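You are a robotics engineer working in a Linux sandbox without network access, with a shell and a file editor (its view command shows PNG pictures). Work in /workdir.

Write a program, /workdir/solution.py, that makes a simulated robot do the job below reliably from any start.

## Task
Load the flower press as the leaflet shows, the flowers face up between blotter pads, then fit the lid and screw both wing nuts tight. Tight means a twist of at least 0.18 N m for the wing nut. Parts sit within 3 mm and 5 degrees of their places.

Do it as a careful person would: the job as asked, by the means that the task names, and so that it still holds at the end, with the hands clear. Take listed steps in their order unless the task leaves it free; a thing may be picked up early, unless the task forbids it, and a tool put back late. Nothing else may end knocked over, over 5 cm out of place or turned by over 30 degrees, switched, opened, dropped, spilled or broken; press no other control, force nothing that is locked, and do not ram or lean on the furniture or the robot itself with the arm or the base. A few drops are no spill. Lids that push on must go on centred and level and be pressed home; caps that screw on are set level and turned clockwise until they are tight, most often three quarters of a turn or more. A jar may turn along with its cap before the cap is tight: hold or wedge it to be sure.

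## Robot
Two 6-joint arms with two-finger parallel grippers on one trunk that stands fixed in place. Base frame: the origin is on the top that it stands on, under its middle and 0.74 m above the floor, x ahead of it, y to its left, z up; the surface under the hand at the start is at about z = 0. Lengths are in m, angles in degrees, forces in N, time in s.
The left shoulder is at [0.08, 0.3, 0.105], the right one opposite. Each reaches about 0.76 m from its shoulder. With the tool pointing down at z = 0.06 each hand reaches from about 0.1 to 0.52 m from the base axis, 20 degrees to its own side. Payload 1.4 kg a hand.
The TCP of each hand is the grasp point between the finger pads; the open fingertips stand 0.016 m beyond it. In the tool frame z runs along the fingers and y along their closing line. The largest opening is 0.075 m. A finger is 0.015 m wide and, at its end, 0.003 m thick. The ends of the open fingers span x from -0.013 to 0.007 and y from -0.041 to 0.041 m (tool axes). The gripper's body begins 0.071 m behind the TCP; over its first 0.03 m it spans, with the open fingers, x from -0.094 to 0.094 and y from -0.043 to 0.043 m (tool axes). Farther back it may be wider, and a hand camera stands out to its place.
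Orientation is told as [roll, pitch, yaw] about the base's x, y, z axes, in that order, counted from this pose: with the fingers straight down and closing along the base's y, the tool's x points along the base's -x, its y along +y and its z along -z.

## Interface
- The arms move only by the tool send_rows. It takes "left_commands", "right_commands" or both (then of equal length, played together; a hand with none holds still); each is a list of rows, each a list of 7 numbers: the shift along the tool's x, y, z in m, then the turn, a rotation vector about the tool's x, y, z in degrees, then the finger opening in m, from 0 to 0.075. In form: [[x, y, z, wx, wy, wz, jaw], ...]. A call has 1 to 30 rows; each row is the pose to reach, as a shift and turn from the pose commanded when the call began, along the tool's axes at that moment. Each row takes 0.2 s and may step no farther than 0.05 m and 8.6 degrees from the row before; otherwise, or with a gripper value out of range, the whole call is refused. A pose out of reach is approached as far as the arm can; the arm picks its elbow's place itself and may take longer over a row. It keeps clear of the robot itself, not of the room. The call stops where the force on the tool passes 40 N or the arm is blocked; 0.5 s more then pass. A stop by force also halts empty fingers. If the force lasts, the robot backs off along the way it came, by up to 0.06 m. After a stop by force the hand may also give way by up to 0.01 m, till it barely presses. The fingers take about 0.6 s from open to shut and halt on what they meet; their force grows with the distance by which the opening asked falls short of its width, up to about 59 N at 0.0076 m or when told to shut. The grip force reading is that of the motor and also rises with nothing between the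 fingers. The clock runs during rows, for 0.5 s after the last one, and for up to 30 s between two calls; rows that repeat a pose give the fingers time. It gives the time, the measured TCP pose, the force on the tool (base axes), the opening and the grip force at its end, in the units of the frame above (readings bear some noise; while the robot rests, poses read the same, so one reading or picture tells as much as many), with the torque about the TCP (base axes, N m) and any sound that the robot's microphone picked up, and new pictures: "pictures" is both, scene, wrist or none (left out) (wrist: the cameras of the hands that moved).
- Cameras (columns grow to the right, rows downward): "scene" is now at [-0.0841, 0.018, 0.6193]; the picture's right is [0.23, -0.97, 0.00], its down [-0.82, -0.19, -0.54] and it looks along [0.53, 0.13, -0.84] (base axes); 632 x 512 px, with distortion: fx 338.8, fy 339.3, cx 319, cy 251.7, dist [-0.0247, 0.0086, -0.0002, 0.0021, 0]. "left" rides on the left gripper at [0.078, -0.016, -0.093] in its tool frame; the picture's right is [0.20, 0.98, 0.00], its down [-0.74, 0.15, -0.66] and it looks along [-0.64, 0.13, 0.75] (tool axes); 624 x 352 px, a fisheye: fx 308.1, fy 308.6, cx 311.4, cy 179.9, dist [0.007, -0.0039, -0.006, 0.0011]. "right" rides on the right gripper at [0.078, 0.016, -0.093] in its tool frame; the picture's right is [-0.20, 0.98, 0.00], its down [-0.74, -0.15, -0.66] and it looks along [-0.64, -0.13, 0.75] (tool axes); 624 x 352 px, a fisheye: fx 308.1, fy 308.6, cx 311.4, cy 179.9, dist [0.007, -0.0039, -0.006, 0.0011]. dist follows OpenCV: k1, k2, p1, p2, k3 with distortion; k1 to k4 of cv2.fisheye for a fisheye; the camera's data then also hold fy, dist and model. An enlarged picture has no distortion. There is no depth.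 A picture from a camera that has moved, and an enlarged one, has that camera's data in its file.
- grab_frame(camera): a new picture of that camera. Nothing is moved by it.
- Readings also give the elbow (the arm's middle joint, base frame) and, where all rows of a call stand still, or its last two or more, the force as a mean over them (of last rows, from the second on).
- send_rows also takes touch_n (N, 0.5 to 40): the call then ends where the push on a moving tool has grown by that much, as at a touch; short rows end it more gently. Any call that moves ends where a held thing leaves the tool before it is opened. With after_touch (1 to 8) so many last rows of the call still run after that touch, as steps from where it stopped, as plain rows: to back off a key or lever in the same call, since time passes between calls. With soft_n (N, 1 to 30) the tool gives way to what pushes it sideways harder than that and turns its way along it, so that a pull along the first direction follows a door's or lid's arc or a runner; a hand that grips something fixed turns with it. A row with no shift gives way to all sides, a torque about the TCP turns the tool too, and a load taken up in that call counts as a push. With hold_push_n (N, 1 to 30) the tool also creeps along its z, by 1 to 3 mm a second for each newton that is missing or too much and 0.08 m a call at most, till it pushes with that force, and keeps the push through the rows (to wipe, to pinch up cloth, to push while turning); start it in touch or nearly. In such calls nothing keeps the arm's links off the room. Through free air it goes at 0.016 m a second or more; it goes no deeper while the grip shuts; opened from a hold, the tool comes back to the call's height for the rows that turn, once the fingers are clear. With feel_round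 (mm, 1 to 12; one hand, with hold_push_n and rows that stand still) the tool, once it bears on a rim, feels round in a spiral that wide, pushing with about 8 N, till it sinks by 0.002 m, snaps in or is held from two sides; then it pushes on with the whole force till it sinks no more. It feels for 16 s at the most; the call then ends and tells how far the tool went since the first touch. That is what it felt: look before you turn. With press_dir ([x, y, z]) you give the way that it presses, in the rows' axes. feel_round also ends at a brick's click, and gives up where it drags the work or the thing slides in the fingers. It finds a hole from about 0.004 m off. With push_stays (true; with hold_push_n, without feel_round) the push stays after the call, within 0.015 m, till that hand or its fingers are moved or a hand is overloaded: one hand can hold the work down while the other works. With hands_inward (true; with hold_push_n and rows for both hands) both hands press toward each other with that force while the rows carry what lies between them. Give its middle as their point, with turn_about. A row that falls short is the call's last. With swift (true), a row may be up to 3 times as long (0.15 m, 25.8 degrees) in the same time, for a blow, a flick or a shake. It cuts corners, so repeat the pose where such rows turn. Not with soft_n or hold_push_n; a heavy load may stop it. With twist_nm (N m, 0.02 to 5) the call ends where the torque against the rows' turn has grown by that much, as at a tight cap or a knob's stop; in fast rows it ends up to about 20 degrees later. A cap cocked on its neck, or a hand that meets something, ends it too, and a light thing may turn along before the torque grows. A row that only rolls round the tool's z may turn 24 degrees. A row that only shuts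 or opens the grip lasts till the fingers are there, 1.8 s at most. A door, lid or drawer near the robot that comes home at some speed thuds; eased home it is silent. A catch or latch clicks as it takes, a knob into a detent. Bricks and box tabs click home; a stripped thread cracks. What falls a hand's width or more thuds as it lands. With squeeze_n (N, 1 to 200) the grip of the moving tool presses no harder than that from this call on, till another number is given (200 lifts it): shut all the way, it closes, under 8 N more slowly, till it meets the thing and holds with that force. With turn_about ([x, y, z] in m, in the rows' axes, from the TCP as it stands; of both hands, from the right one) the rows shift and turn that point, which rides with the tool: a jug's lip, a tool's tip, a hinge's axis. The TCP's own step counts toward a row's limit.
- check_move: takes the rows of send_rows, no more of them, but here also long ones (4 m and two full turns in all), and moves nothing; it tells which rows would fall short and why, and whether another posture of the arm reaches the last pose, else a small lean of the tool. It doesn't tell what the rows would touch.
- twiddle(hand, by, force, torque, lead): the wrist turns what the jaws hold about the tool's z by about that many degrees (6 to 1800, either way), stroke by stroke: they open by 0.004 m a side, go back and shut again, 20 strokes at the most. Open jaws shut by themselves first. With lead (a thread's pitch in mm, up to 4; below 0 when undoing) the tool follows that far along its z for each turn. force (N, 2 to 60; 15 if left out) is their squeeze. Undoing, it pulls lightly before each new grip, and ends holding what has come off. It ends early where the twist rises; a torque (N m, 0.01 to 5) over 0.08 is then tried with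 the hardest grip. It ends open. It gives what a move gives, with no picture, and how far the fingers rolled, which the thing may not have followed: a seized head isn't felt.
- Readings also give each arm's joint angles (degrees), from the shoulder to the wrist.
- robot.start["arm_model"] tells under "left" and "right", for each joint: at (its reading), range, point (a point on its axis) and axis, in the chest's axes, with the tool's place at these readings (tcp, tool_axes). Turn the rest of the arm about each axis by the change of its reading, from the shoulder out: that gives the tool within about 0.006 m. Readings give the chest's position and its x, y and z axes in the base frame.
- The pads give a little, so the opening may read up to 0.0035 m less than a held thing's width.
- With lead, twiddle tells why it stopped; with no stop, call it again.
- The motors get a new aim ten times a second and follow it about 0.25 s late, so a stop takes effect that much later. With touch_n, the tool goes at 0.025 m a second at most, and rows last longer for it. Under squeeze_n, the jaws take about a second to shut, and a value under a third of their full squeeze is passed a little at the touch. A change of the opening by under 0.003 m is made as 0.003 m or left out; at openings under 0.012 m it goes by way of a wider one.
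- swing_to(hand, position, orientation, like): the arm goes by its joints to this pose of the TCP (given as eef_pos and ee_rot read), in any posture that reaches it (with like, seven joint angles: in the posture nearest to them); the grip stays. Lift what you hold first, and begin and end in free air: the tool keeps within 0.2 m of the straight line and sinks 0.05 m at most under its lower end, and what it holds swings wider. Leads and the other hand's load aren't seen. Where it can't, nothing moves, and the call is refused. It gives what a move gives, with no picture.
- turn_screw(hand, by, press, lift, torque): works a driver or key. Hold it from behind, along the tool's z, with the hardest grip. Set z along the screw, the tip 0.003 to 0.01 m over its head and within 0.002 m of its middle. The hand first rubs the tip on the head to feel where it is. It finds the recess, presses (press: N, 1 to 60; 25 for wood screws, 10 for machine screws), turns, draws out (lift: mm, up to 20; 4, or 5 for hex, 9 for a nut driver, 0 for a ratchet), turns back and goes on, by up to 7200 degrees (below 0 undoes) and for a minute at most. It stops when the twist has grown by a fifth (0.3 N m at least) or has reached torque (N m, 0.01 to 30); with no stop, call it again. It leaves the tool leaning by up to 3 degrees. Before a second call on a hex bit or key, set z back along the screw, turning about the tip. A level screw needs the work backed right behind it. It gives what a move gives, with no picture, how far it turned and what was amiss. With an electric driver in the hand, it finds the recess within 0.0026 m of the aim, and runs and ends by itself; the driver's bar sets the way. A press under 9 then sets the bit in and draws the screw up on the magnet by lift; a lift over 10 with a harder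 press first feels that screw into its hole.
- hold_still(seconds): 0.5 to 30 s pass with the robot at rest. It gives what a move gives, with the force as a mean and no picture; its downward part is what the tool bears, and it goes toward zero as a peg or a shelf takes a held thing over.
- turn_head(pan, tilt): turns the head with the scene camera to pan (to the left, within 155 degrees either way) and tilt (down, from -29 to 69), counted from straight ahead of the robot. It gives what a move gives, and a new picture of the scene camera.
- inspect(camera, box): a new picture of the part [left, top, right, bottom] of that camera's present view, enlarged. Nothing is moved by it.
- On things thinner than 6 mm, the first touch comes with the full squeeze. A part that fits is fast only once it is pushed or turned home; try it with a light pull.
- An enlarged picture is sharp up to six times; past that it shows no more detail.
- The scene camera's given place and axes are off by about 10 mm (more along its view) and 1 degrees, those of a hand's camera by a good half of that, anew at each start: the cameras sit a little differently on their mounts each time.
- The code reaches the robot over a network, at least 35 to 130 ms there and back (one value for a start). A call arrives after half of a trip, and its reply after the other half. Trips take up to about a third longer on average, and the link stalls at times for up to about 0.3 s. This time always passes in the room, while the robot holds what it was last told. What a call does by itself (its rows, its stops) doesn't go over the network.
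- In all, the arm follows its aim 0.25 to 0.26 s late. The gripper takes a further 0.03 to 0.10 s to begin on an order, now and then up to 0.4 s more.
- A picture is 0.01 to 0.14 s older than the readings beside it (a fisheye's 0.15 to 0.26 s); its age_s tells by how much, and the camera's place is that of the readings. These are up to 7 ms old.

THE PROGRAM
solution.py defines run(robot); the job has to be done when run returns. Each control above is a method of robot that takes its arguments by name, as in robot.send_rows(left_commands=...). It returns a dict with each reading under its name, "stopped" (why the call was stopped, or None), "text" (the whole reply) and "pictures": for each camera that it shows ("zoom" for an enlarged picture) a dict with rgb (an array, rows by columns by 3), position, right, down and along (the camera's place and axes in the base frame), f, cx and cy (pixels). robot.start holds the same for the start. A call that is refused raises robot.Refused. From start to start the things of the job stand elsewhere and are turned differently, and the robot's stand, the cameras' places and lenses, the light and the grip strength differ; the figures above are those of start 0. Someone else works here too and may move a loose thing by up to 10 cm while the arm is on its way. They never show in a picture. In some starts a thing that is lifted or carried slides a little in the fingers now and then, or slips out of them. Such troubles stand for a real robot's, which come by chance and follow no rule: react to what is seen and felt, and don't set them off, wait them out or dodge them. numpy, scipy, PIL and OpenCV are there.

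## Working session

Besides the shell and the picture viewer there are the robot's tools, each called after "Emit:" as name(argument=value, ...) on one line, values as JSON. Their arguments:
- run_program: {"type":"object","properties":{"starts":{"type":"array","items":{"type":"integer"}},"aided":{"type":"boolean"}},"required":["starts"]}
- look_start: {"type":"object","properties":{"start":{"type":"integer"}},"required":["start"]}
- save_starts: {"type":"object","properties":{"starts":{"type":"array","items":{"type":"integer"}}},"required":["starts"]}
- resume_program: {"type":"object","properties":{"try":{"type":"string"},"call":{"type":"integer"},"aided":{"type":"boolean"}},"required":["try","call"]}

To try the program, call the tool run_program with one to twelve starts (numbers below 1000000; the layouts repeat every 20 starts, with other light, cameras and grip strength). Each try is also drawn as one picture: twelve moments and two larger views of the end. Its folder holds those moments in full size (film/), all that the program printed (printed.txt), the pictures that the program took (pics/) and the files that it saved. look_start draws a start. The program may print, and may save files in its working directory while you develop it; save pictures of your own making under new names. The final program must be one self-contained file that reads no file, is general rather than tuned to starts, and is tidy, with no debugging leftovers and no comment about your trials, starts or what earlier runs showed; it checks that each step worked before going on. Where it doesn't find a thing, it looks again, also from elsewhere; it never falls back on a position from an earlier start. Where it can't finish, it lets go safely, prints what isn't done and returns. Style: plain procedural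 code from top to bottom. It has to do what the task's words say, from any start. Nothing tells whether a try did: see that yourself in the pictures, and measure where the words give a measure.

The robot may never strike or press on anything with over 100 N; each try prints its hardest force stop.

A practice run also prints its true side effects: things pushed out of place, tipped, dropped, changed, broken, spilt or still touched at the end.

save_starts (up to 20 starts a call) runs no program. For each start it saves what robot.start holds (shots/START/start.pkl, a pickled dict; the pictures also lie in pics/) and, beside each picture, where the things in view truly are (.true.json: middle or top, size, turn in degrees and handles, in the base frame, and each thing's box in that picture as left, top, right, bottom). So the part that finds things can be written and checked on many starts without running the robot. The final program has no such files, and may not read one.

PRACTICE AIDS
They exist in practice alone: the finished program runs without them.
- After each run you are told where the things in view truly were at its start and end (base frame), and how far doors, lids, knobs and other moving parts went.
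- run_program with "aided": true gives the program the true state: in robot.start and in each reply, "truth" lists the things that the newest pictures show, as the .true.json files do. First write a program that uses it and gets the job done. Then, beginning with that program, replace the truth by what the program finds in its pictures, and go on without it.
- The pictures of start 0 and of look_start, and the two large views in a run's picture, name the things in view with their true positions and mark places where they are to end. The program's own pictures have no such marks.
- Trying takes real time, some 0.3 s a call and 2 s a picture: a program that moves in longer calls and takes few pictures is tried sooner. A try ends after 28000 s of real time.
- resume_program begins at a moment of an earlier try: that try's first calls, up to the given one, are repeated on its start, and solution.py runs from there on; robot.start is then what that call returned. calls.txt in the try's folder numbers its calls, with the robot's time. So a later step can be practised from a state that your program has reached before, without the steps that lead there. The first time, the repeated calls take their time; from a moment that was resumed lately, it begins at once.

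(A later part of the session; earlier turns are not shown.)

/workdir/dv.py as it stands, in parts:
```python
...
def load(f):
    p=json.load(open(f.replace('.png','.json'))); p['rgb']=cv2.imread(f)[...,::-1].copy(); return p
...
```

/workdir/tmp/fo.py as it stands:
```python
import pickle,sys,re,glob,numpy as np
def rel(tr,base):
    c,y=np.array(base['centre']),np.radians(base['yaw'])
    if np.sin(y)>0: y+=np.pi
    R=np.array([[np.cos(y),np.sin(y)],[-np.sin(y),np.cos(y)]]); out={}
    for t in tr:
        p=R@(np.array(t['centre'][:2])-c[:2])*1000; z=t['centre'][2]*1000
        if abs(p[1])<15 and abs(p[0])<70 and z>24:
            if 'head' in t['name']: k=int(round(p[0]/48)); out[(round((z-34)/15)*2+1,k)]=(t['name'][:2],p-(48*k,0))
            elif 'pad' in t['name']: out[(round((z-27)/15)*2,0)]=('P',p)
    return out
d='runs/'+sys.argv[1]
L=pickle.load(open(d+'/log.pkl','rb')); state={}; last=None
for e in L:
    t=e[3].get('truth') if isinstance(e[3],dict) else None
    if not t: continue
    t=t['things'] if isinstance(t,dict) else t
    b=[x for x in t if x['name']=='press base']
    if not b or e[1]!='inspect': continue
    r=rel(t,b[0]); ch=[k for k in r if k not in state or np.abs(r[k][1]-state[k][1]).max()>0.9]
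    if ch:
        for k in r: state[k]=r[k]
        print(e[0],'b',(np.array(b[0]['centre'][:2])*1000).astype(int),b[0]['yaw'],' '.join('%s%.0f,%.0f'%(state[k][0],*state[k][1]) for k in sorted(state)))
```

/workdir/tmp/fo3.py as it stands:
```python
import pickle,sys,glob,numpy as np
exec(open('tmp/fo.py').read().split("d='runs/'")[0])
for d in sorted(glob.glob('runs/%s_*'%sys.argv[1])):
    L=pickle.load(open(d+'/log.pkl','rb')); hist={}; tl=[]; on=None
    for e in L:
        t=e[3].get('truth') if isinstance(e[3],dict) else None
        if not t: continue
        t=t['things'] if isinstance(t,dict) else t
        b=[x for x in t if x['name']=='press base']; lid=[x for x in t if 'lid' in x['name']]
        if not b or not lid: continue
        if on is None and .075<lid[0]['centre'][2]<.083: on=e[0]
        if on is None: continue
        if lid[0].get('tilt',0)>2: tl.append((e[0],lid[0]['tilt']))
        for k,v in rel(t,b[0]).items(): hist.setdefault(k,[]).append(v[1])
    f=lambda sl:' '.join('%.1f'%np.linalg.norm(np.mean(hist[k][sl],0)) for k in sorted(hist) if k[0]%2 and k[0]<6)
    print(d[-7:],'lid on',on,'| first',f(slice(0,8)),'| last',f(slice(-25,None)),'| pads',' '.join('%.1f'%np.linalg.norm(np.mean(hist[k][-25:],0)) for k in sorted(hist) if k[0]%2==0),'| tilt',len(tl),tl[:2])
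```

Emit:
run_program(starts=[40,41,42,43,44,45,46,47,48,49,50,51], aided=true)

```text
start 40: the program ran to its end; ended at 2059 s after 827 calls; force stops 0; side effects: none; picture: runs/040_start40/film.png
truly, at the start (base frame, m): press base middle [0.327, 0.12, 0.052], turned -90.0 degrees; blotter pad middle [0.191, 0.36, 0.019], turned -90.0 degrees; yellow chrysanthemum head middle [0.218, -0.026, 0.013], turned 138.0 degrees; yellow chrysanthemum head middle [0.493, -0.238, 0.008], turned -89.0 degrees; yellow chrysanthemum head middle [0.149, 0.006, 0.011], turned -134.0 degrees; blotter pad middle [0.275, 0.36, 0.019], turned -90.0 degrees; purple aster head middle [0.377, -0.24, 0.009], turned 158.0 degrees; purple aster head middle [0.335, -0.025, 0.013], turned -74.0 degrees; purple aster head middle [0.478, -0.151, 0.013], turned -167.0 degrees; blotter pad middle [0.359, 0.36, 0.019], turned -90.0 degrees; pink daisy head middle [0.385, -0.174, 0.013], turned -83.0 degrees; pink daisy head middle [0.322, -0.117, 0.013], turned 149.0 degrees; pink daisy head middle [0.418, -0.074, 0.013], turned 89.0 degrees; blotter pad middle [0.443, 0.36, 0.019], turned -90.0 degrees; press lid middle [0.439, 0.12, 0.014], turned -90.0 degrees; wing nut middle [0.219, 0.153, 0.017], turned -133.0 degrees
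truly, at the end (base frame, m): press base middle [0.322, 0.122, 0.052], turned -93.0 degrees; blotter pad middle [0.321, 0.124, 0.071], turned 86.0 degrees; yellow chrysanthemum head middle [0.318, 0.075, 0.034], turned 106.0 degrees; blotter pad middle [0.322, 0.124, 0.057], turned -94.0 degrees; purple aster head middle [0.324, 0.171, 0.049], turned -19.0 degrees; purple aster head middle [0.318, 0.076, 0.049], turned -89.0 degrees; blotter pad middle [0.321, 0.124, 0.042], turned -94.0 degrees; pink daisy head middle [0.317, 0.076, 0.064], turned 168.0 degrees; blotter pad middle [0.321, 0.124, 0.027], turned -93.0 degrees; press lid middle [0.322, 0.124, 0.08], turned -94.0 degrees; wing nut middle [0.317, 0.04, 0.095], turned -150.0 degrees; wing nut middle [0.327, 0.205, 0.095], turned 55.0 degrees; yellow t-shirt middle [0.279, -0.373, 0.032], its own corners (two of the hem, then the upper outer ends) [[0.275, -0.294, 0.001], [0.283, -0.366, 0.001], [0.181, -0.422, 0.001], [0.356, -0.318, 0.001]], the middle of its top edge [0.257, -0.457, 0.005], 20% lying open; press board middle [0.317, 0.12, 0.008], turned -90.0 degrees
The press is loaded and both wing nuts are tight.

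start 41: the program ran to its end; ended at 2062 s after 820 calls; force stops 0; side effects: none; picture: runs/040_start41/film.png
truly, at the start (base frame, m): press base middle [0.327, 0.12, 0.052], turned -90.0 degrees; blotter pad middle [0.191, 0.36, 0.019], turned -90.0 degrees; yellow chrysanthemum head middle [0.171, -0.018, 0.013], turned 105.0 degrees; yellow chrysanthemum head middle [0.351, -0.228, 0.013], turned -131.0 degrees; yellow chrysanthemum head middle [0.461, -0.218, 0.013], turned -117.0 degrees; blotter pad middle [0.275, 0.36, 0.019], turned -90.0 degrees; purple aster head middle [0.237, -0.085, 0.013], turned 79.0 degrees; purple aster head middle [0.317, -0.045, 0.013], turned 8.0 degrees; purple aster head middle [0.489, -0.131, 0.01], turned 128.0 degrees; blotter pad middle [0.359, 0.36, 0.019], turned -90.0 degrees; pink daisy head middle [0.245, -0.239, 0.009], turned -63.0 degrees; pink daisy head middle [0.42, -0.13, 0.013], turned -77.0 degrees; pink daisy head middle [0.444, -0.057, 0.013], turned -151.0 degrees; blotter pad middle [0.443, 0.36, 0.019], turned -90.0 degrees; press lid middle [0.439, 0.12, 0.014], turned -90.0 degrees; wing nut middle [0.217, 0.17, 0.017], turned -110.0 degrees
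truly, at the end (base frame, m): press base middle [0.328, 0.127, 0.052], turned -92.0 degrees; blotter pad middle [0.326, 0.126, 0.071], turned 88.0 degrees; blotter pad middle [0.327, 0.127, 0.056], turned -92.0 degrees; purple aster head middle [0.326, 0.079, 0.049], turned -41.0 degrees; purple aster head middle [0.328, 0.126, 0.049], turned 171.0 degrees; blotter pad middle [0.328, 0.125, 0.042], turned -93.0 degrees; pink daisy head middle [0.325, 0.084, 0.063], turned -54.0 degrees; pink daisy head middle [0.329, 0.173, 0.064], turned 143.0 degrees; blotter pad middle [0.327, 0.127, 0.027], turned -93.0 degrees; press lid middle [0.327, 0.125, 0.08], turned -92.0 degrees; wing nut middle [0.324, 0.044, 0.095], turned 43.0 degrees; wing nut middle [0.331, 0.21, 0.095], turned 178.0 degrees; yellow t-shirt middle [0.279, -0.373, 0.031], its own corners (two of the hem, then the upper outer ends) [[0.275, -0.294, 0.001], [0.283, -0.366, 0.001], [0.181, -0.422, 0.001], [0.356, -0.318, 0.001]], the middle of its top edge [0.257, -0.457, 0.005], 20% lying open; press board middle [0.317, 0.12, 0.008], turned -90.0 degrees
The press is loaded and both wing nuts are tight.

start 42: the program ran to its end; ended at 1988 s after 802 calls; force stops 0; side effects: none; picture: runs/040_start42/film.png
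truly, at the start (base frame, m): press base middle [0.327, 0.17, 0.052], turned -90.0 degrees; blotter pad middle [0.191, 0.41, 0.019], turned -90.0 degrees; yellow chrysanthemum head middle [0.225, 0.047, 0.013], turned -100.0 degrees; yellow chrysanthemum head middle [0.356, -0.056, 0.013], turned 83.0 degrees; yellow chrysanthemum head middle [0.48, -0.184, 0.011], turned -98.0 degrees; blotter pad middle [0.275, 0.41, 0.019], turned -90.0 degrees; purple aster head middle [0.237, -0.063, 0.013], turned -39.0 degrees; purple aster head middle [0.317, 0.005, 0.013], turned 8.0 degrees; purple aster head middle [0.478, -0.1, 0.013], turned -78.0 degrees; blotter pad middle [0.359, 0.41, 0.019], turned -90.0 degrees; pink daisy head middle [0.242, -0.135, 0.013], turned 102.0 degrees; pink daisy head middle [0.411, -0.093, 0.013], turned -173.0 degrees; pink daisy head middle [0.448, -0.013, 0.013], turned 7.0 degrees; blotter pad middle [0.443, 0.41, 0.019], turned -90.0 degrees; press lid middle [0.439, 0.17, 0.014], turned -90.0 degrees; wing nut middle [0.217, 0.238, 0.017], turned -114.0 degrees
truly, at the end (base frame, m): press base middle [0.317, 0.175, 0.052], turned -91.0 degrees; blotter pad middle [0.316, 0.173, 0.071], turned -91.0 degrees; yellow chrysanthemum head middle [0.318, 0.222, 0.034], turned -138.0 degrees; yellow chrysanthemum head middle [0.314, 0.126, 0.034], turned -85.0 degrees; blotter pad middle [0.316, 0.174, 0.056], turned -91.0 degrees; purple aster head middle [0.319, 0.221, 0.049], turned -37.0 degrees; purple aster head middle [0.316, 0.173, 0.049], turned 5.0 degrees; blotter pad middle [0.317, 0.173, 0.042], turned -92.0 degrees; pink daisy head middle [0.316, 0.174, 0.064], turned 179.0 degrees; pink daisy head middle [0.314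, 0.126, 0.064], turned -100.0 degrees; blotter pad middle [0.316, 0.175, 0.027], turned -91.0 degrees; press lid middle [0.316, 0.175, 0.08], turned -91.0 degrees; wing nut middle [0.315, 0.092, 0.095], turned -139.0 degrees; wing nut middle [0.319, 0.258, 0.095], turned -156.0 degrees; yellow t-shirt middle [0.279, -0.323, 0.032], its own corners (two of the hem, then the upper outer ends) [[0.275, -0.244, 0.001], [0.283, -0.316, 0.001], [0.181, -0.372, 0.001], [0.356, -0.268, 0.001]], the middle of its top edge [0.257, -0.407, 0.005], 20% lying open; press board middle [0.317, 0.17, 0.008], turned -90.0 degrees
The press is loaded and both wing nuts are tight.

start 43: the program ran to its end; ended at 1986 s after 805 calls; force stops 0; side effects: none; picture: runs/040_start43/film.png
truly, at the start (base frame, m): press base middle [0.327, 0.12, 0.052], turned -90.0 degrees; blotter pad middle [0.191, 0.36, 0.019], turned -90.0 degrees; yellow chrysanthemum head middle [0.257, -0.043, 0.013], turned 159.0 degrees; yellow chrysanthemum head middle [0.319, -0.234, 0.011], turned 140.0 degrees; yellow chrysanthemum head middle [0.447, -0.123, 0.013], turned 46.0 degrees; blotter pad middle [0.275, 0.36, 0.019], turned -90.0 degrees; purple aster head middle [0.237, -0.113, 0.013], turned -39.0 degrees; purple aster head middle [0.317, -0.045, 0.013], turned 8.0 degrees; purple aster head middle [0.412, -0.193, 0.013], turned 55.0 degrees; blotter pad middle [0.359, 0.36, 0.019], turned -90.0 degrees; pink daisy head middle [0.229, -0.184, 0.013], turned -146.0 degrees; pink daisy head middle [0.322, -0.117, 0.013], turned 149.0 degrees; pink daisy head middle [0.402, -0.049, 0.013], turned -164.0 degrees; blotter pad middle [0.443, 0.36, 0.019], turned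 -90.0 degrees; press lid middle [0.439, 0.12, 0.014], turned -90.0 degrees; wing nut middle [0.217, 0.17, 0.017], turned -110.0 degrees
truly, at the end (base frame, m): press base middle [0.326, 0.119, 0.052], turned -98.0 degrees; blotter pad middle [0.327, 0.118, 0.071], turned 82.0 degrees; yellow chrysanthemum head middle [0.332, 0.166, 0.034], turned 127.0 degrees; yellow chrysanthemum head middle [0.319, 0.072, 0.034], turned 50.0 degrees; blotter pad middle [0.326, 0.118, 0.056], turned -98.0 degrees; purple aster head middle [0.332, 0.166, 0.049], turned -86.0 degrees; blotter pad middle [0.326, 0.118, 0.042], turned -98.0 degrees; pink daisy head middle [0.332, 0.166, 0.064], turned -179.0 degrees; blotter pad middle [0.326, 0.119, 0.027], turned -97.0 degrees; press lid middle [0.327, 0.118, 0.08], turned -97.0 degrees; wing nut middle [0.315, 0.037, 0.095], turned -156.0 degrees; wing nut middle [0.337, 0.201, 0.095], turned 51.0 degrees; yellow t-shirt middle [0.279, -0.373, 0.032], its own corners (two of the hem, then the upper outer ends) [[0.275, -0.294, 0.001], [0.283, -0.366, 0.001], [0.181, -0.422, 0.001], [0.356, -0.318, 0.001]], the middle of its top edge [0.257, -0.457, 0.005], 20% lying open; press board middle [0.317, 0.12, 0.008], turned -90.0 degrees
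The press is loaded and both wing nuts are tight.

start 44: the program ran to its end; ended at 977 s after 393 calls; force stops 0; side effects: none; picture: runs/040_start44/film.png
truly, at the start (base frame, m): press base middle [0.327, 0.12, 0.052], turned -90.0 degrees; blotter pad middle [0.191, 0.36, 0.019], turned -90.0 degrees; yellow chrysanthemum head middle [0.233, 0.011, 0.013], turned 111.0 degrees; yellow chrysanthemum head middle [0.483, -0.236, 0.01], turned 53.0 degrees; yellow chrysanthemum head middle [0.222, -0.244, 0.008], turned 94.0 degrees; blotter pad middle [0.275, 0.36, 0.019], turned -90.0 degrees; purple aster head middle [0.382, -0.122, 0.013], turned -84.0 degrees; purple aster head middle [0.331, -0.051, 0.013], turned 22.0 degrees; purple aster head middle [0.462, -0.129, 0.013], turned -89.0 degrees; blotter pad middle [0.359, 0.36, 0.019], turned -90.0 degrees; pink daisy head middle [0.406, -0.199, 0.013], turned 93.0 degrees; pink daisy head middle [0.159, -0.02, 0.013], turned -77.0 degrees; pink daisy head middle [0.402, -0.049, 0.013], turned -164.0 degrees; blotter pad middle [0.443, 0.36, 0.019], turned -90.0 degrees; press lid middle [0.424, 0.115, 0.014], turned 83.0 degrees; wing nut middle [0.217, 0.17, 0.017], turned -110.0 degrees
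truly, at the end (base frame, m): press base middle [0.327, 0.12, 0.052], turned -90.0 degrees; blotter pad middle [0.191, 0.36, 0.019], turned -90.0 degrees; yellow chrysanthemum head middle [0.327, 0.168, 0.035], turned 84.0 degrees; yellow chrysanthemum head middle [0.326, 0.071, 0.035], turned 170.0 degrees; yellow chrysanthemum head middle [0.221, -0.249, 0.005], turned 92.0 degrees; blotter pad middle [0.275, 0.36, 0.019], turned -90.0 degrees; purple aster head middle [0.382, -0.122, 0.013], turned -84.0 degrees; purple aster head middle [0.331, -0.051, 0.013], turned 22.0 degrees; purple aster head middle [0.462, -0.129, 0.013], turned -89.0 degrees; blotter pad middle [0.359, 0.36, 0.019], turned -90.0 degrees; pink daisy head middle [0.406, -0.199, 0.013], turned 93.0 degrees; pink daisy head middle [0.159, -0.02, 0.013], turned -77.0 degrees; pink daisy head middle [0.402, -0.049, 0.013], turned -164.0 degrees; blotter pad middle [0.327, 0.12, 0.027], turned -90.0 degrees; press lid middle [0.424, 0.115, 0.014], turned 83.0 degrees; wing nut middle [0.217, 0.17, 0.017], turned -110.0 degrees
Stopped: the yellow flowers could not all be laid. Not done: the yellow flowers, the pad under the purple flowers, the purple flowers, the pad under the pink flowers, the pink flowers, the top pad, the lid, the wing nuts, the last check.

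start 45: the program ran to its end; ended at 2180 s after 907 calls; force stops 0; side effects: none; picture: runs/040_start45/film.png
truly, at the start (base frame, m): press base middle [0.327, 0.12, 0.052], turned -90.0 degrees; blotter pad middle [0.191, 0.36, 0.019], turned -90.0 degrees; yellow chrysanthemum head middle [0.207, -0.013, 0.013], turned 153.0 degrees; yellow chrysanthemum head middle [0.315, -0.228, 0.013], turned 42.0 degrees; yellow chrysanthemum head middle [0.407, -0.121, 0.013], turned -86.0 degrees; blotter pad middle [0.275, 0.36, 0.019], turned -90.0 degrees; purple aster head middle [0.226, -0.082, 0.013], turned -26.0 degrees; purple aster head middle [0.341, -0.021, 0.013], turned -173.0 degrees; purple aster head middle [0.441, -0.186, 0.013], turned 156.0 degrees; blotter pad middle [0.359, 0.36, 0.019], turned -90.0 degrees; pink daisy head middle [0.243, -0.155, 0.013], turned -173.0 degrees; pink daisy head middle [0.293, -0.095, 0.013], turned 102.0 degrees; pink daisy head middle [0.402, -0.049, 0.013], turned -164.0 degrees; blotter pad middle [0.443, 0.36, 0.019], turned -90.0 degrees; press lid middle [0.439, 0.12, 0.014], turned -90.0 degrees; wing nut middle [0.231, 0.183, 0.017], turned -154.0 degrees
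truly, at the end (base frame, m): press base middle [0.308, 0.12, 0.052], turned -87.0 degrees; blotter pad middle [0.307, 0.119, 0.071], turned 94.0 degrees; yellow chrysanthemum head middle [0.305, 0.167, 0.034], turned 128.0 degrees; yellow chrysanthemum head middle [0.307, 0.12, 0.034], turned -72.0 degrees; blotter pad middle [0.309, 0.12, 0.056], turned -87.0 degrees; purple aster head middle [0.311, 0.072, 0.049], turned -133.0 degrees; blotter pad middle [0.309, 0.12, 0.042], turned -87.0 degrees; pink daisy head middle [0.308, 0.12, 0.064], turned -174.0 degrees; blotter pad middle [0.307, 0.121, 0.027], turned -87.0 degrees; press lid middle [0.307, 0.119, 0.08], turned -86.0 degrees; wing nut middle [0.313, 0.037, 0.095], turned 166.0 degrees; wing nut middle [0.303, 0.203, 0.095], turned -127.0 degrees; yellow t-shirt middle [0.279, -0.373, 0.032], its own corners (two of the hem, then the upper outer ends) [[0.275, -0.294, 0.001], [0.283, -0.366, 0.001], [0.181, -0.422, 0.001], [0.356, -0.318, 0.001]], the middle of its top edge [0.257, -0.457, 0.005], 20% lying open; press board middle [0.317, 0.12, 0.008], turned -90.0 degrees
The press is loaded and both wing nuts are tight.

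start 46: the program ran to its end; ended at 2133 s after 852 calls; force stops 0; side effects: none; picture: runs/040_start46/film.png
truly, at the start (base frame, m): press base middle [0.372, 0.141, 0.052], turned 110.0 degrees; blotter pad middle [0.241, 0.41, 0.019], turned -90.0 degrees; yellow chrysanthemum head middle [0.498, -0.06, 0.013], turned -3.0 degrees; yellow chrysanthemum head middle [0.396, -0.136, 0.013], turned -145.0 degrees; yellow chrysanthemum head middle [0.295, -0.127, 0.013], turned 176.0 degrees; blotter pad middle [0.325, 0.41, 0.019], turned -90.0 degrees; purple aster head middle [0.278, -0.056, 0.013], turned -88.0 degrees; purple aster head middle [0.382, -0.035, 0.013], turned -108.0 degrees; purple aster head middle [0.492, -0.186, 0.01], turned 24.0 degrees; blotter pad middle [0.409, 0.41, 0.019], turned -90.0 degrees; pink daisy head middle [0.221, 0.024, 0.013], turned -87.0 degrees; pink daisy head middle [0.27, -0.187, 0.01], turned 85.0 degrees; pink daisy head middle [0.44, -0.04, 0.013], turned -101.0 degrees; blotter pad middle [0.493, 0.41, 0.019], turned -90.0 degrees; press lid middle [0.489, 0.17, 0.014], turned -90.0 degrees; wing nut middle [0.267, 0.22, 0.017], turned -110.0 degrees
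truly, at the end (base frame, m): press base middle [0.374, 0.14, 0.052], turned 105.0 degrees; blotter pad middle [0.373, 0.139, 0.071], turned -76.0 degrees; yellow chrysanthemum head middle [0.375, 0.14, 0.034], turned 31.0 degrees; blotter pad middle [0.374, 0.14, 0.057], turned -76.0 degrees; purple aster head middle [0.385, 0.093, 0.05], turned 82.0 degrees; blotter pad middle [0.374, 0.139, 0.042], turned -76.0 degrees; pink daisy head middle [0.386, 0.089, 0.064], turned -96.0 degrees; blotter pad middle [0.374, 0.141, 0.027], turned -76.0 degrees; press lid middle [0.373, 0.139, 0.08], turned 104.0 degrees; wing nut middle [0.353, 0.221, 0.095], turned -128.0 degrees; wing nut middle [0.395, 0.06, 0.095], turned 35.0 degrees; yellow t-shirt middle [0.329, -0.323, 0.032], its own corners (two of the hem, then the upper outer ends) [[0.325, -0.244, 0.001], [0.333, -0.316, 0.001], [0.231, -0.372, 0.001], [0.406, -0.268, 0.001]], the middle of its top edge [0.307, -0.407, 0.005], 20% lying open; press board middle [0.367, 0.17, 0.008], turned -90.0 degrees
The press is loaded and both wing nuts are tight.

start 47: the program ran to its end; ended at 2171 s after 872 calls; force stops 0; side effects: none; picture: runs/040_start47/film.png
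truly, at the start (base frame, m): press base middle [0.335, 0.102, 0.052], turned -91.0 degrees; blotter pad middle [0.191, 0.36, 0.019], turned -90.0 degrees; yellow chrysanthemum head middle [0.163, 0.003, 0.013], turned 13.0 degrees; yellow chrysanthemum head middle [0.293, -0.242, 0.009], turned -174.0 degrees; yellow chrysanthemum head middle [0.457, -0.132, 0.013], turned 89.0 degrees; blotter pad middle [0.275, 0.36, 0.019], turned -90.0 degrees; purple aster head middle [0.358, -0.241, 0.009], turned 91.0 degrees; purple aster head middle [0.317, -0.045, 0.013], turned 8.0 degrees; purple aster head middle [0.473, -0.189, 0.013], turned 156.0 degrees; blotter pad middle [0.359, 0.36, 0.019], turned -90.0 degrees; pink daisy head middle [0.255, -0.053, 0.013], turned -22.0 degrees; pink daisy head middle [0.289, -0.118, 0.013], turned -136.0 degrees; pink daisy head middle [0.448, -0.058, 0.013], turned -28.0 degrees; blotter pad middle [0.443, 0.36, 0.019], turned -90.0 degrees; press lid middle [0.439, 0.12, 0.014], turned -90.0 degrees; wing nut middle [0.204, 0.154, 0.017], turned 84.0 degrees
truly, at the end (base frame, m): press base middle [0.34, 0.104, 0.052], turned -96.0 degrees; blotter pad middle [0.338, 0.103, 0.071], turned 85.0 degrees; yellow chrysanthemum head middle [0.344, 0.151, 0.034], turned -12.0 degrees; yellow chrysanthemum head middle [0.339, 0.103, 0.034], turned 12.0 degrees; blotter pad middle [0.339, 0.103, 0.056], turned -96.0 degrees; purple aster head middle [0.344, 0.15, 0.049], turned -83.0 degrees; blotter pad middle [0.339, 0.103, 0.042], turned -95.0 degrees; pink daisy head middle [0.344, 0.15, 0.064], turned -53.0 degrees; pink daisy head middle [0.341, 0.103, 0.064], turned -87.0 degrees; blotter pad middle [0.339, 0.103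, 0.027], turned -95.0 degrees; press lid middle [0.339, 0.103, 0.08], turned -96.0 degrees; wing nut middle [0.332, 0.022, 0.095], turned -160.0 degrees; wing nut middle [0.348, 0.187, 0.095], turned -137.0 degrees; yellow t-shirt middle [0.279, -0.373, 0.032], its own corners (two of the hem, then the upper outer ends) [[0.275, -0.294, 0.001], [0.283, -0.366, 0.001], [0.181, -0.422, 0.001], [0.356, -0.318, 0.001]], the middle of its top edge [0.257, -0.457, 0.005], 20% lying open; press board middle [0.317, 0.12, 0.008], turned -90.0 degrees
The press is loaded and both wing nuts are tight.

start 48: the program ran to its end; ended at 2307 s after 968 calls; force stops 0; side effects: none; picture: runs/040_start48/film.png
truly, at the start (base frame, m): press base middle [0.327, 0.12, 0.052], turned -90.0 degrees; blotter pad middle [0.191, 0.36, 0.019], turned -90.0 degrees; yellow chrysanthemum head middle [0.257, -0.024, 0.013], turned -18.0 degrees; yellow chrysanthemum head middle [0.491, -0.204, 0.009], turned -90.0 degrees; yellow chrysanthemum head middle [0.407, -0.121, 0.013], turned -86.0 degrees; blotter pad middle [0.275, 0.36, 0.019], turned -90.0 degrees; purple aster head middle [0.478, -0.141, 0.013], turned -85.0 degrees; purple aster head middle [0.317, -0.045, 0.013], turned 8.0 degrees; purple aster head middle [0.403, -0.241, 0.009], turned 8.0 degrees; blotter pad middle [0.359, 0.36, 0.019], turned -90.0 degrees; pink daisy head middle [0.375, -0.183, 0.013], turned -76.0 degrees; pink daisy head middle [0.322, -0.117, 0.013], turned 149.0 degrees; pink daisy head middle [0.402, -0.049, 0.013], turned -164.0 degrees; blotter pad middle [0.443, 0.36, 0.019], turned -90.0 degrees; press lid middle [0.439, 0.12, 0.014], turned -90.0 degrees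; wing nut middle [0.217, 0.17, 0.017], turned -110.0 degrees
truly, at the end (base frame, m): press base middle [0.322, 0.123, 0.052], turned -93.0 degrees; blotter pad middle [0.322, 0.122, 0.071], turned 87.0 degrees; yellow chrysanthemum head middle [0.323, 0.171, 0.034], turned -52.0 degrees; yellow chrysanthemum head middle [0.318, 0.075, 0.034], turned -11.0 degrees; blotter pad middle [0.323, 0.123, 0.056], turned -93.0 degrees; purple aster head middle [0.321, 0.073, 0.049], turned 73.0 degrees; purple aster head middle [0.325, 0.17, 0.049], turned -66.0 degrees; blotter pad middle [0.323, 0.122, 0.042], turned -93.0 degrees; pink daisy head middle [0.326, 0.17, 0.064], turned 151.0 degrees; blotter pad middle [0.321, 0.124, 0.027], turned -93.0 degrees; press lid middle [0.324, 0.122, 0.08], turned -93.0 degrees; wing nut middle [0.318, 0.04, 0.095], turned -12.0 degrees; wing nut middle [0.327, 0.206, 0.095], turned -166.0 degrees; yellow t-shirt middle [0.279, -0.373, 0.032], its own corners (two of the hem, then the upper outer ends) [[0.275, -0.294, 0.001], [0.283, -0.366, 0.001], [0.181, -0.422, 0.001], [0.356, -0.318, 0.001]], the middle of its top edge [0.257, -0.457, 0.005], 20% lying open; press board middle [0.317, 0.12, 0.008], turned -90.0 degrees
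The press is loaded and both wing nuts are tight.

start 49: the program ran to its end; ended at 2151 s after 893 calls; force stops 0; side effects: none; picture: runs/040_start49/film.png
truly, at the start (base frame, m): press base middle [0.327, 0.12, 0.052], turned -90.0 degrees; blotter pad middle [0.191, 0.36, 0.019], turned -90.0 degrees; yellow chrysanthemum head middle [0.174, -0.027, 0.013], turned 129.0 degrees; yellow chrysanthemum head middle [0.322, -0.236, 0.01], turned -54.0 degrees; yellow chrysanthemum head middle [0.49, -0.181, 0.01], turned -122.0 degrees; blotter pad middle [0.275, 0.36, 0.019], turned -90.0 degrees; purple aster head middle [0.237, -0.113, 0.013], turned -39.0 degrees; purple aster head middle [0.337, -0.042, 0.013], turned 154.0 degrees; purple aster head middle [0.392, -0.239, 0.009], turned -180.0 degrees; blotter pad middle [0.359, 0.36, 0.019], turned -90.0 degrees; pink daisy head middle [0.212, -0.183, 0.013], turned -173.0 degrees; pink daisy head middle [0.353, -0.111, 0.013], turned -175.0 degrees; pink daisy head middle [0.45, -0.054, 0.013], turned 172.0 degrees; blotter pad middle [0.443, 0.36, 0.019], turned -90.0 degrees; press lid middle [0.439, 0.12, 0.014], turned -90.0 degrees; wing nut middle [0.217, 0.17, 0.017], turned -110.0 degrees
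truly, at the end (base frame, m): press base middle [0.322, 0.124, 0.052], turned -94.0 degrees; blotter pad middle [0.321, 0.123, 0.071], turned 86.0 degrees; blotter pad middle [0.321, 0.124, 0.056], turned -94.0 degrees; purple aster head middle [0.325, 0.171, 0.049], turned 89.0 degrees; blotter pad middle [0.322, 0.124, 0.042], turned -94.0 degrees; pink daisy head middle [0.325, 0.172, 0.064], turned -169.0 degrees; pink daisy head middle [0.321, 0.124, 0.064], turned 88.0 degrees; blotter pad middle [0.322, 0.124, 0.027], turned -94.0 degrees; press lid middle [0.32, 0.123, 0.08], turned -94.0 degrees; wing nut middle [0.316, 0.041, 0.095], turned 29.0 degrees; wing nut middle [0.328, 0.207, 0.095], turned -170.0 degrees; yellow t-shirt middle [0.279, -0.373, 0.032], its own corners (two of the hem, then the upper outer ends) [[0.275, -0.294, 0.001], [0.283, -0.366, 0.001], [0.181, -0.422, 0.001], [0.356, -0.318, 0.001]], the middle of its top edge [0.257, -0.457, 0.005], 20% lying open; press board middle [0.317, 0.12, 0.008], turned -90.0 degrees
The press is loaded and both wing nuts are tight.

start 50: the program ran to its end; ended at 1849 s after 735 calls; force stops 1, the hardest at 40 N; side effects: none; picture: runs/040_start50/film.png
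truly, at the start (base frame, m): press base middle [0.327, 0.12, 0.052], turned -90.0 degrees; blotter pad middle [0.191, 0.36, 0.019], turned -90.0 degrees; yellow chrysanthemum head middle [0.184, 0.008, 0.013], turned 10.0 degrees; yellow chrysanthemum head middle [0.319, -0.218, 0.013], turned -19.0 degrees; yellow chrysanthemum head middle [0.322, -0.122, 0.013], turned -89.0 degrees; blotter pad middle [0.275, 0.36, 0.019], turned -90.0 degrees; purple aster head middle [0.209, -0.126, 0.013], turned -105.0 degrees; purple aster head middle [0.351, -0.026, 0.013], turned 96.0 degrees; purple aster head middle [0.487, -0.215, 0.011], turned -129.0 degrees; blotter pad middle [0.359, 0.36, 0.019], turned -90.0 degrees; pink daisy head middle [0.418, -0.178, 0.013], turned 129.0 degrees; pink daisy head middle [0.216, -0.052, 0.013], turned 103.0 degrees; pink daisy head middle [0.434, -0.076, 0.013], turned -77.0 degrees; blotter pad middle [0.443, 0.36, 0.019], turned -90.0 degrees; press lid middle [0.439, 0.12, 0.014], turned -90.0 degrees; wing nut middle [0.217, 0.17, 0.017], turned -110.0 degrees
truly, at the end (base frame, m): press base middle [0.323, 0.119, 0.052], turned -92.0 degrees; blotter pad middle [0.324, 0.12, 0.071], turned 87.0 degrees; yellow chrysanthemum head middle [0.325, 0.167, 0.034], turned -17.0 degrees; blotter pad middle [0.323, 0.119, 0.057], turned -93.0 degrees; purple aster head middle [0.326, 0.164, 0.049], turned 132.0 degrees; blotter pad middle [0.323, 0.119, 0.042], turned -93.0 degrees; pink daisy head middle [0.316, 0.166, 0.064], turned 75.0 degrees; pink daisy head middle [0.319, 0.071, 0.064], turned -137.0 degrees; blotter pad middle [0.323, 0.12, 0.027], turned -92.0 degrees; press lid middle [0.324, 0.12, 0.08],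 turned -92.0 degrees; wing nut middle [0.319, 0.036, 0.095], turned -153.0 degrees; wing nut middle [0.327, 0.202, 0.096], turned -138.0 degrees; yellow t-shirt middle [0.279, -0.373, 0.032], its own corners (two of the hem, then the upper outer ends) [[0.275, -0.294, 0.001], [0.283, -0.366, 0.001], [0.181, -0.422, 0.001], [0.356, -0.318, 0.001]], the middle of its top edge [0.257, -0.457, 0.005], 20% lying open; press board middle [0.317, 0.12, 0.008], turned -90.0 degrees
The press is loaded and both wing nuts are tight.

start 51: the program ran to its end; ended at 2018 s after 817 calls; force stops 0; side effects: none; picture: runs/040_start51/film.png
truly, at the start (base frame, m): press base middle [0.327, 0.12, 0.052], turned -90.0 degrees; blotter pad middle [0.191, 0.36, 0.019], turned -90.0 degrees; yellow chrysanthemum head middle [0.226, 0.0, 0.013], turned 104.0 degrees; yellow chrysanthemum head middle [0.341, -0.212, 0.013], turned 9.0 degrees; yellow chrysanthemum head middle [0.275, -0.232, 0.012], turned -160.0 degrees; blotter pad middle [0.275, 0.36, 0.019], turned -90.0 degrees; purple aster head middle [0.229, -0.062, 0.013], turned -142.0 degrees; purple aster head middle [0.322, -0.073, 0.013], turned -90.0 degrees; purple aster head middle [0.447, -0.182, 0.013], turned 65.0 degrees; blotter pad middle [0.359, 0.36, 0.019], turned -90.0 degrees; pink daisy head middle [0.212, -0.205, 0.013], turned -15.0 degrees; pink daisy head middle [0.141, 0.011, 0.009], turned 28.0 degrees; pink daisy head middle [0.454, -0.023, 0.013], turned 115.0 degrees; blotter pad middle [0.443, 0.36, 0.019], turned -90.0 degrees; press lid middle [0.439, 0.12, 0.014], turned -90.0 degrees; wing nut middle [0.217, 0.17, 0.017], turned -110.0 degrees
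truly, at the end (base frame, m): press base middle [0.319, 0.13, 0.052], turned -88.0 degrees; blotter pad middle [0.318, 0.128, 0.071], turned 92.0 degrees; yellow chrysanthemum head middle [0.318, 0.177, 0.034], turned 77.0 degrees; blotter pad middle [0.319, 0.128, 0.056], turned -89.0 degrees; purple aster head middle [0.32, 0.081, 0.049], turned -39.0 degrees; blotter pad middle [0.318, 0.128, 0.042], turned -89.0 degrees; pink daisy head middle [0.318, 0.175, 0.064], turned -63.0 degrees; pink daisy head middle [0.32, 0.128, 0.064], turned 106.0 degrees; blotter pad middle [0.318, 0.13, 0.027], turned -88.0 degrees; press lid middle [0.318, 0.128, 0.08], turned -88.0 degrees; wing nut middle [0.321, 0.047, 0.095], turned 32.0 degrees; wing nut middle [0.317, 0.213, 0.095], turned 14.0 degrees; yellow t-shirt middle [0.279, -0.373, 0.032], its own corners (two of the hem, then the upper outer ends) [[0.275, -0.294, 0.001], [0.283, -0.366, 0.001], [0.181, -0.422, 0.001], [0.356, -0.318, 0.001]], the middle of its top edge [0.257, -0.457, 0.005], 20% lying open; press board middle [0.317, 0.12, 0.008], turned -90.0 degrees
The press is loaded and both wing nuts are tight.
```

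```bash
cd /workdir; python3 tmp/fo3.py 040; python3 tmp/fo5.py 040; grep -c MISHAP runs/040_*/dbg.txt; grep -h MISHAP runs/040_*/dbg.txt | sed 's/^\[[^]]*\]//' | cut -c1-70 | sort | uniq -c | sort -rn
```

```text
start40 lid on 464 | first 1.0 0.0 0.0 0.0 1.0 2.2 0.0 1.4 1.0 | last 2.3 1.4 1.7 1.2 1.4 2.1 1.2 0.0 2.7 | pads 2.5 2.1 1.3 2.2 | tilt 0 []
start41 lid on 422 | first 1.0 1.0 1.0 1.4 1.4 1.0 1.0 1.0 1.0 | last 1.0 0.7 1.0 1.8 0.8 0.3 1.3 0.7 5.4 | pads 0.6 1.7 0.6 1.6 | tilt 0 []
start42 lid on 437 | first 1.0 0.0 1.4 1.0 1.4 0.0 1.0 1.0 1.0 | last 0.6 0.6 1.9 1.7 1.6 1.8 0.9 1.1 1.9 | pads 1.1 1.6 1.1 1.7 | tilt 0 []
start43 lid on 433 | first 1.0 1.0 1.0 1.4 1.0 1.4 1.0 0.0 1.0 | last 0.3 0.5 0.9 0.5 0.5 0.6 0.5 0.2 1.4 | pads 0.6 1.0 0.4 1.2 | tilt 0 []
start44 lid on None | first  | last  | pads  | tilt 0 []
start45 lid on 481 | first 1.4 1.0 1.0 0.0 1.0 1.0 0.0 1.0 1.0 | last 0.8 1.0 0.5 2.0 1.0 0.5 3.1 0.5 0.7 | pads 1.4 0.5 0.5 1.4 | tilt 0 []
start46 lid on 427 | first 1.0 1.4 1.2 0.6 2.0 0.6 0.4 1.0 0.6 | last 1.3 1.1 0.5 2.0 1.0 1.9 1.9 4.8 5.5 | pads 0.5 1.6 0.8 2.0 | tilt 0 []
start47 lid on 491 | first 1.3 1.4 1.0 1.3 1.0 2.0 1.3 1.0 0.2 | last 0.5 1.2 2.8 1.9 1.0 2.5 2.1 1.7 2.0 | pads 1.4 1.2 1.4 1.9 | tilt 0 []
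start48 lid on 552 | first 0.0 1.4 2.0 1.0 1.4 2.2 1.4 1.4 0.0 | last 1.9 1.4 1.5 1.4 1.4 2.5 1.4 1.1 1.4 | pads 1.8 1.8 0.6 1.1 | tilt 0 []
start49 lid on 410 | first 0.0 1.4 1.4 1.0 0.0 1.0 0.0 0.0 1.0 | last 0.2 1.1 0.9 0.9 1.0 0.3 0.4 1.0 0.7 | pads 0.1 0.5 0.5 1.4 | tilt 0 []
start50 lid on 382 | first 1.0 1.0 2.0 2.0 1.0 1.4 2.0 1.0 1.0 | last 0.3 1.4 5.9 3.0 2.0 0.7 8.7 1.0 2.3 | pads 1.0 0.0 0.0 1.4 | tilt 0 []
start51 lid on 412 | first 1.0 1.0 1.0 0.8 1.0 0.2 0.2 1.4 1.5 | last 1.0 1.0 0.7 2.0 2.2 1.4 2.6 2.2 1.7 | pads 1.0 2.0 1.7 2.2 | tilt 0 []
-1 161 first seen mean [ 0.19 -0.18] sd [0.6  0.42] true mean [0.34 0.15] [0.76 0.55] | est-true [-0.07 -0.36] [0.39 0.46] anch 1.0
0 47 first seen mean [ 0.26 -0.15] sd [0.69 0.67] true mean [0.1  0.31] [0.78 0.87] | est-true [ 0.27 -0.43] [0.6 0.4] anch 1.0
1 118 first seen mean [ 0.56 -0.31] sd [0.83 0.77] true mean [0.42 0.18] [1.   0.86] | est-true [ 0.11 -0.48] [0.59 0.47] anch 1.0
layer 1 true [ 0.11 -0.21] [0.7  0.77] est-true [-0.02 -0.37] [0.41 0.39]
layer 3 true [0.7  0.31] [0.77 0.68] est-true [ 0.19 -0.41] [0.64 0.51]
layer 5 true [0.31 0.29] [0.79 0.54] est-true [-0.04 -0.48] [0.45 0.47]
runs/040_start40/dbg.txt:1
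runs/040_start41/dbg.txt:0
runs/040_start42/dbg.txt:0
runs/040_start43/dbg.txt:1
runs/040_start44/dbg.txt:20
runs/040_start45/dbg.txt:2
runs/040_start46/dbg.txt:1
runs/040_start47/dbg.txt:4
runs/040_start48/dbg.txt:0
runs/040_start49/dbg.txt:0
runs/040_start50/dbg.txt:1
runs/040_start51/dbg.txt:2
     11  MISHAP the flower has slipped
      8  MISHAP the flower is no longer where it was
      6  MISHAP the flower lies out of reach
      3  MISHAP the hand has met something
      1  MISHAP the nut was not gripped
      1  MISHAP the left hand cannot reach [0.398 0.058 0.115]
      1  MISHAP stopped in row 14 (left hand): the held thing left the tool; t
      1  MISHAP stopped in row 10 (left hand): the held thing left the tool; t
```

```bash
cd /workdir; cat tmp/fo4.py; cat tmp/fo.py | head -30; python3 tmp/fo4.py 040_start41 | cut -c1-200 | head -70
```

```text
import pickle,sys,glob,numpy as np
exec(open('tmp/fo.py').read().split("d='runs/'")[0])
d='runs/'+sys.argv[1]
L=pickle.load(open(d+'/log.pkl','rb')); H=[]
for e in L:
    t=e[3].get('truth') if isinstance(e[3],dict) else None
    if not t: continue
    t=t['things'] if isinstance(t,dict) else t
    b=[x for x in t if x['name']=='press base']
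    if not b: continue
    r=rel(t,b[0])
    if all((5,k) in r for k in (-1,0,1)) and (4,0) in r: H.append((e[0],np.r_[r[4,0][1],r[5,-1][1],r[5,0][1],r[5,1][1]]))
for i in range(0,len(H),24):
    print(H[i][0],np.mean([h[1] for h in H[i:i+24]],0).round(1))
import pickle,sys,re,glob,numpy as np
def rel(tr,base):
    c,y=np.array(base['centre']),np.radians(base['yaw'])
    if np.sin(y)>0: y+=np.pi
    R=np.array([[np.cos(y),np.sin(y)],[-np.sin(y),np.cos(y)]]); out={}
    for t in tr:
        p=R@(np.array(t['centre'][:2])-c[:2])*1000; z=t['centre'][2]*1000
        if abs(p[1])<15 and abs(p[0])<70 and z>24:
            if 'head' in t['name']: k=int(round(p[0]/48)); out[(round((z-34)/15)*2+1,k)]=(t['name'][:2],p-(48*k,0))
            elif 'pad' in t['name']: out[(round((z-27)/15)*2,0)]=('P',p)
    return out
d='runs/'+sys.argv[1]
L=pickle.load(open(d+'/log.pkl','rb')); state={}; last=None
for e in L:
    t=e[3].get('truth') if isinstance(e[3],dict) else None
    if not t: continue
    t=t['things'] if isinstance(t,dict) else t
    b=[x for x in t if x['name']=='press base']
    if not b or e[1]!='inspect': continue
    r=rel(t,b[0]); ch=[k for k in r if k not in state or np.abs(r[k][1]-state[k][1]).max()>0.9]
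    if ch:
        for k in r: state[k]=r[k]
        print(e[0],'b',(np.array(b[0]['centre'][:2])*1000).astype(int),b[0]['yaw'],' '.join('%s%.0f,%.0f'%(state[k][0],*state[k][1]) for k in sorted(state)))
350 [ 0.   0.   1.   0.   0.   0.9  0.9 -0. ]
377 [0. 0. 1. 0. 0. 1. 0. 1.]
401 [0. 0. 1. 0. 0. 1. 0. 1.]
425 [0. 0. 1. 0. 0. 1. 0. 1.]
449 [0.  0.  1.  0.  0.  0.9 0.  0.2]
473 [-0.8  0.   1.   0.   0.   0.3 -0.8 -0.7]
497 [-0.9 -0.2  0.9 -0.3 -0.   0.1 -1.  -0.1]
521 [-0.5  0.7  0.6  0.4 -0.2  0.9 -0.5  0.5]
545 [-0.4  0.9  0.6  0.2 -0.4  1.  -0.4  0.7]
569 [-0.3  0.4  1.   0.5 -0.   0.8 -0.2  0.4]
593 [-0.3  0.2  1.   0.1 -0.   0.7 -0.3  0.7]
617 [-0.3  0.3  1.   0.4 -0.   1.  -0.2  0. ]
641 [-1.  -0.   1.   0.4 -0.   1.  -1.  -0.4]
665 [ 0.   0.   1.   0.4 -0.   1.  -4.5 -0.5]
689 [ 0.  -0.3  1.  -0.2 -0.   0.3 -4.9 -0.6]
713 [ 0.  -0.4  1.  -0.8  0.2  0.  -4.9 -0.7]
737 [ 0.  -0.9  1.5 -1.3  0.9  0.  -4.9 -0.7]
761 [ 0.   0.   0.9  0.4  0.   0.  -5.  -0.6]
785 [-0.2 -0.7  1.  -0.3  0.2  0.1 -5.7 -1.2]
809 [ 0.  -0.6  1.6 -0.2  1.   0.3 -4.9 -1.1]
```

```bash
cd /workdir; cat > tmp/fo6.py <<'E'
import pickle,sys,glob,numpy as np
exec(open('tmp/fo.py').read().split("d='runs/'")[0])
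d='runs/'+sys.argv[1]; a,b_=int(sys.argv[2]),int(sys.argv[3])
L=pickle.load(open(d+'/log.pkl','rb')); last=None
for e in L:
    if not a<=e[0]<=b_: continue
    t=e[3].get('truth') if isinstance(e[3],dict) else None
    if not t: continue
    t=t['things'] if isinstance(t,dict) else t
    b=[x for x in t if x['name']=='press base']
    if not b: continue
    r=rel(t,b[0]); lid=[x for x in t if 'lid' in x['name']]; nuts=[x for x in t if 'nut' in x['name']]
    s='b%s %s lid %s %s t%s | '%((np.array(b[0]['centre'][:2])*1000).round().astype(int),b[0]['yaw'],lid and (np.array(lid[0]['centre'])*1000).round().astype(int),lid and lid[0]['yaw'],lid and lid[0].get('tilt'))+' '.join('%s%.0f,%.0f'%(r[k][0][0],*r[k][1]) for k in sorted(r) if k[0]%2)+' | '+' '.join('%d/%d'%(n['centre'][2]*1000,n['yaw']) for n in nuts)
    if s!=last: print(e[0],e[1][:4],s)
    last=s
E
python3 tmp/fo6.py 040_start41 640 690 | cut -c1-200; awk -F'[][ ]' '$2>=640 && $2<=690' runs/040_start41/dbg.txt | grep -v "glide" | cut -c1-190
```

```text
640 send b[324 124] -92.0 lid [324 123  81] -93.0 t0 | y-0,1 y0,-1 y0,-1 p1,1 p1,1 p0,1 p1,0 p-0,1 p-1,-0 | 97/67
648 send b[324 124] -92.0 lid [324 123  81] -93.0 t0 | y-0,0 y0,-1 y0,-1 p1,0 p0,0 p0,1 p1,0 p-0,1 p-1,-0 | 97/67
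650 send b[324 124] -92.0 lid [324 123  81] -93.0 t0 | y-0,0 y0,-1 y0,-1 p1,1 p-0,1 p-1,1 p1,0 p-0,1 p-1,-0 | 97/67
665 send b[324 125] -92.0 lid [324 123  81] -93.0 t0 | y-0,0 y1,-1 y1,-1 p1,1 p1,1 p0,1 p1,0 p-0,1 p0,-0 | 97/67
667 send b[324 125] -92.0 lid [324 124  81] -93.0 t0 | y1,0 y1,-1 y1,-1 p2,1 p1,1 p0,1 p1,0 p-0,1 p-5,-0 | 97/67
668 send b[324 125] -92.0 lid [324 124  81] -92.0 t0 | y1,0 y1,-1 y1,-1 p2,1 p1,1 p0,1 p1,0 p-0,1 p-5,-0 | 97/67
680 send b[324 125] -92.0 lid [324 124  81] -92.0 t0 | y-0,0 y1,-1 y0,-1 p2,0 p1,1 p0,-0 p1,0 p-0,1 p-5,-0 | 97/67
681 send b[324 125] -92.0 lid [324 124  81] -92.0 t0 | y-0,0 y1,-1 y1,-1 p2,0 p1,1 p0,-0 p1,0 p-0,1 p-5,-0 | 97/67
682 send b[324 125] -92.0 lid [324 124  81] -92.0 t0 | y-0,0 y1,-1 y1,-1 p2,1 p1,1 p0,1 p1,0 p-0,1 p-5,-0 | 96/-78
683 send b[324 125] -92.0 lid [324 124  81] -92.0 t0 | y-0,0 y1,-1 y1,-1 p2,1 p1,1 p0,1 p1,0 p-0,1 p-5,-0 | 96/-113
[640 2388s] CHECKPOINT nut_640
[642 2393s] press 1.00 58 [ 0.07  0.55  0.06 -0.07  0.03  0.06]
[642 2393s] lid 0.94 [-0.47 -0.9   1.24  0.29  0.16 -0.32] slope -0.82
[642 2393s] ROUND -1 rise -0.57
[642 2393s] SCREW -1 87.1
[644 2398s] nut 0.99 0.94 [-0.93  0.38  0.45 -0.08  0.06 90.45] [326.18 210.04  87.87] yaw 90
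[645 2399s]    miss [ 0.59  1.09  3.89  0.04  0.27 87.42] turn 87
[647 2404s] nut 0.96 0.95 [ 0.58 -1.13  0.32  0.13 -0.19 -0.87] [326.77 208.91  87.74] yaw 90
[647 2404s]    miss [0.65 1.12 0.2  0.04 0.05 1.08] turn 87
[648 2407s] width 0.013
[651 2461s] turned True 178 z 87.4 0.013 [-2.0, 1.2, -0.5] [0.01, 0.03, 0.05] [327.17 209.36  89.61]
[653 2467s] CHECKPOINT nut_653
[655 2471s] press 1.00 58 [-0.39 -0.05  0.18 -0.05  0.02  0.01]
[655 2471s] lid 0.94 [-0.41 -0.83  1.42  0.28  0.09 -0.47] slope -0.79
[655 2471s] ROUND -1 rise -0.54
[655 2471s] SCREW -1 86.6
[657 2476s] nut 0.99 0.89 [-1.04  0.39  0.43 -0.1   0.04 91.48] [325.67 210.01  87.36] yaw 91
[658 2477s]    miss [ 1.06  0.41  4.68  0.11  0.1  88.54] turn 88
[660 2482s] nut 0.95 0.92 [ 0.32 -0.94  0.29  0.05 -0.22 -1.25] [325.99 209.06  87.22] yaw 90
[660 2482s]    miss [1.87 1.01 1.49 0.16 0.3  1.4 ] turn 87
[662 2486s] nut 0.95 0.94 [ 0.19 -0.01  0.31  0.08 -0.2   0.05] [326.18 209.05  87.24] yaw 90
[662 2486s]    miss [0.39 0.3  1.38 0.02 0.07 0.05] turn 87
[664 2488s] nut 0.96 0.94 [-0.13  0.67  0.32  0.1  -0.25 -0.2 ] [326.05 209.72  87.25] yaw 90
[664 2488s]    miss [0.06 0.58 0.23 0.11 0.13 0.23] turn 87
[665 2492s] width 0.013
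[668 2570s] turned True 177 z 86.9 0.013 [-4.2, 0.2, 0.0] [0.04, -0.03, 0.09] [327.14 210.14  88.91]
[670 2576s] CHECKPOINT nut_670
[672 2581s] press 1.00 58 [ 0.21  0.26  0.14 -0.07  0.03 -0.04]
[672 2581s] lid 0.94 [-0.43 -0.59  1.5  -0.07  0.09  0.52] slope 0.21
[672 2581s] ROUND 1 rise 0.46
[672 2581s] SCREW 1 87.4
[674 2586s] nut 0.99 0.97 [-0.46  1.03  0.52 -0.15 -0.06 65.96] [318.93  45.08  88.23] yaw 66
[675 2587s]    miss [ 0.72  0.87  4.19  0.    0.16 88.51] turn 89
[677 2593s] nut 1.00 0.92 [-0.15 -0.93  0.37  0.39  0.03  1.22] [318.78  44.15  88.07] yaw 67
[677 2593s]    miss [1.1  0.43 1.53 0.16 0.28 1.26] turn 90
[679 2596s] nut 1.00 0.95 [-0.57 -0.27  0.39  0.41  0.04 -0.18] [318.2   43.88  88.1 ] yaw 67
[679 2596s]    miss [0.45 0.63 0.94 0.01 0.01 0.19] turn 90
[680 2599s] width 0.013
[683 2647s] turned True 180 z 87.7 0.013 [-1.9, 1.9, 0.4] [-0.02, 0.13, 0.04] [319.79  44.31  89.25]
[685 2654s] CHECKPOINT nut_685
[687 2658s] press 1.00 58 [ 0.49  0.5   0.07 -0.08  0.02  0.07]
[687 2659s] lid 0.94 [-0.44 -0.59  1.42 -0.15  0.1   0.53] slope 0.45
[687 2659s] ROUND 1 rise 0.70
[687 2659s] SCREW 1 86.9
[689 2663s] nut 0.99 0.99 [-1.3   0.73  0.5  -0.17 -0.07 66.2 ] [318.68  45.28  87.7 ] yaw 66
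[690 2665s]    miss [ 0.35  0.85  7.19  0.    0.06 88.96] turn 89
```

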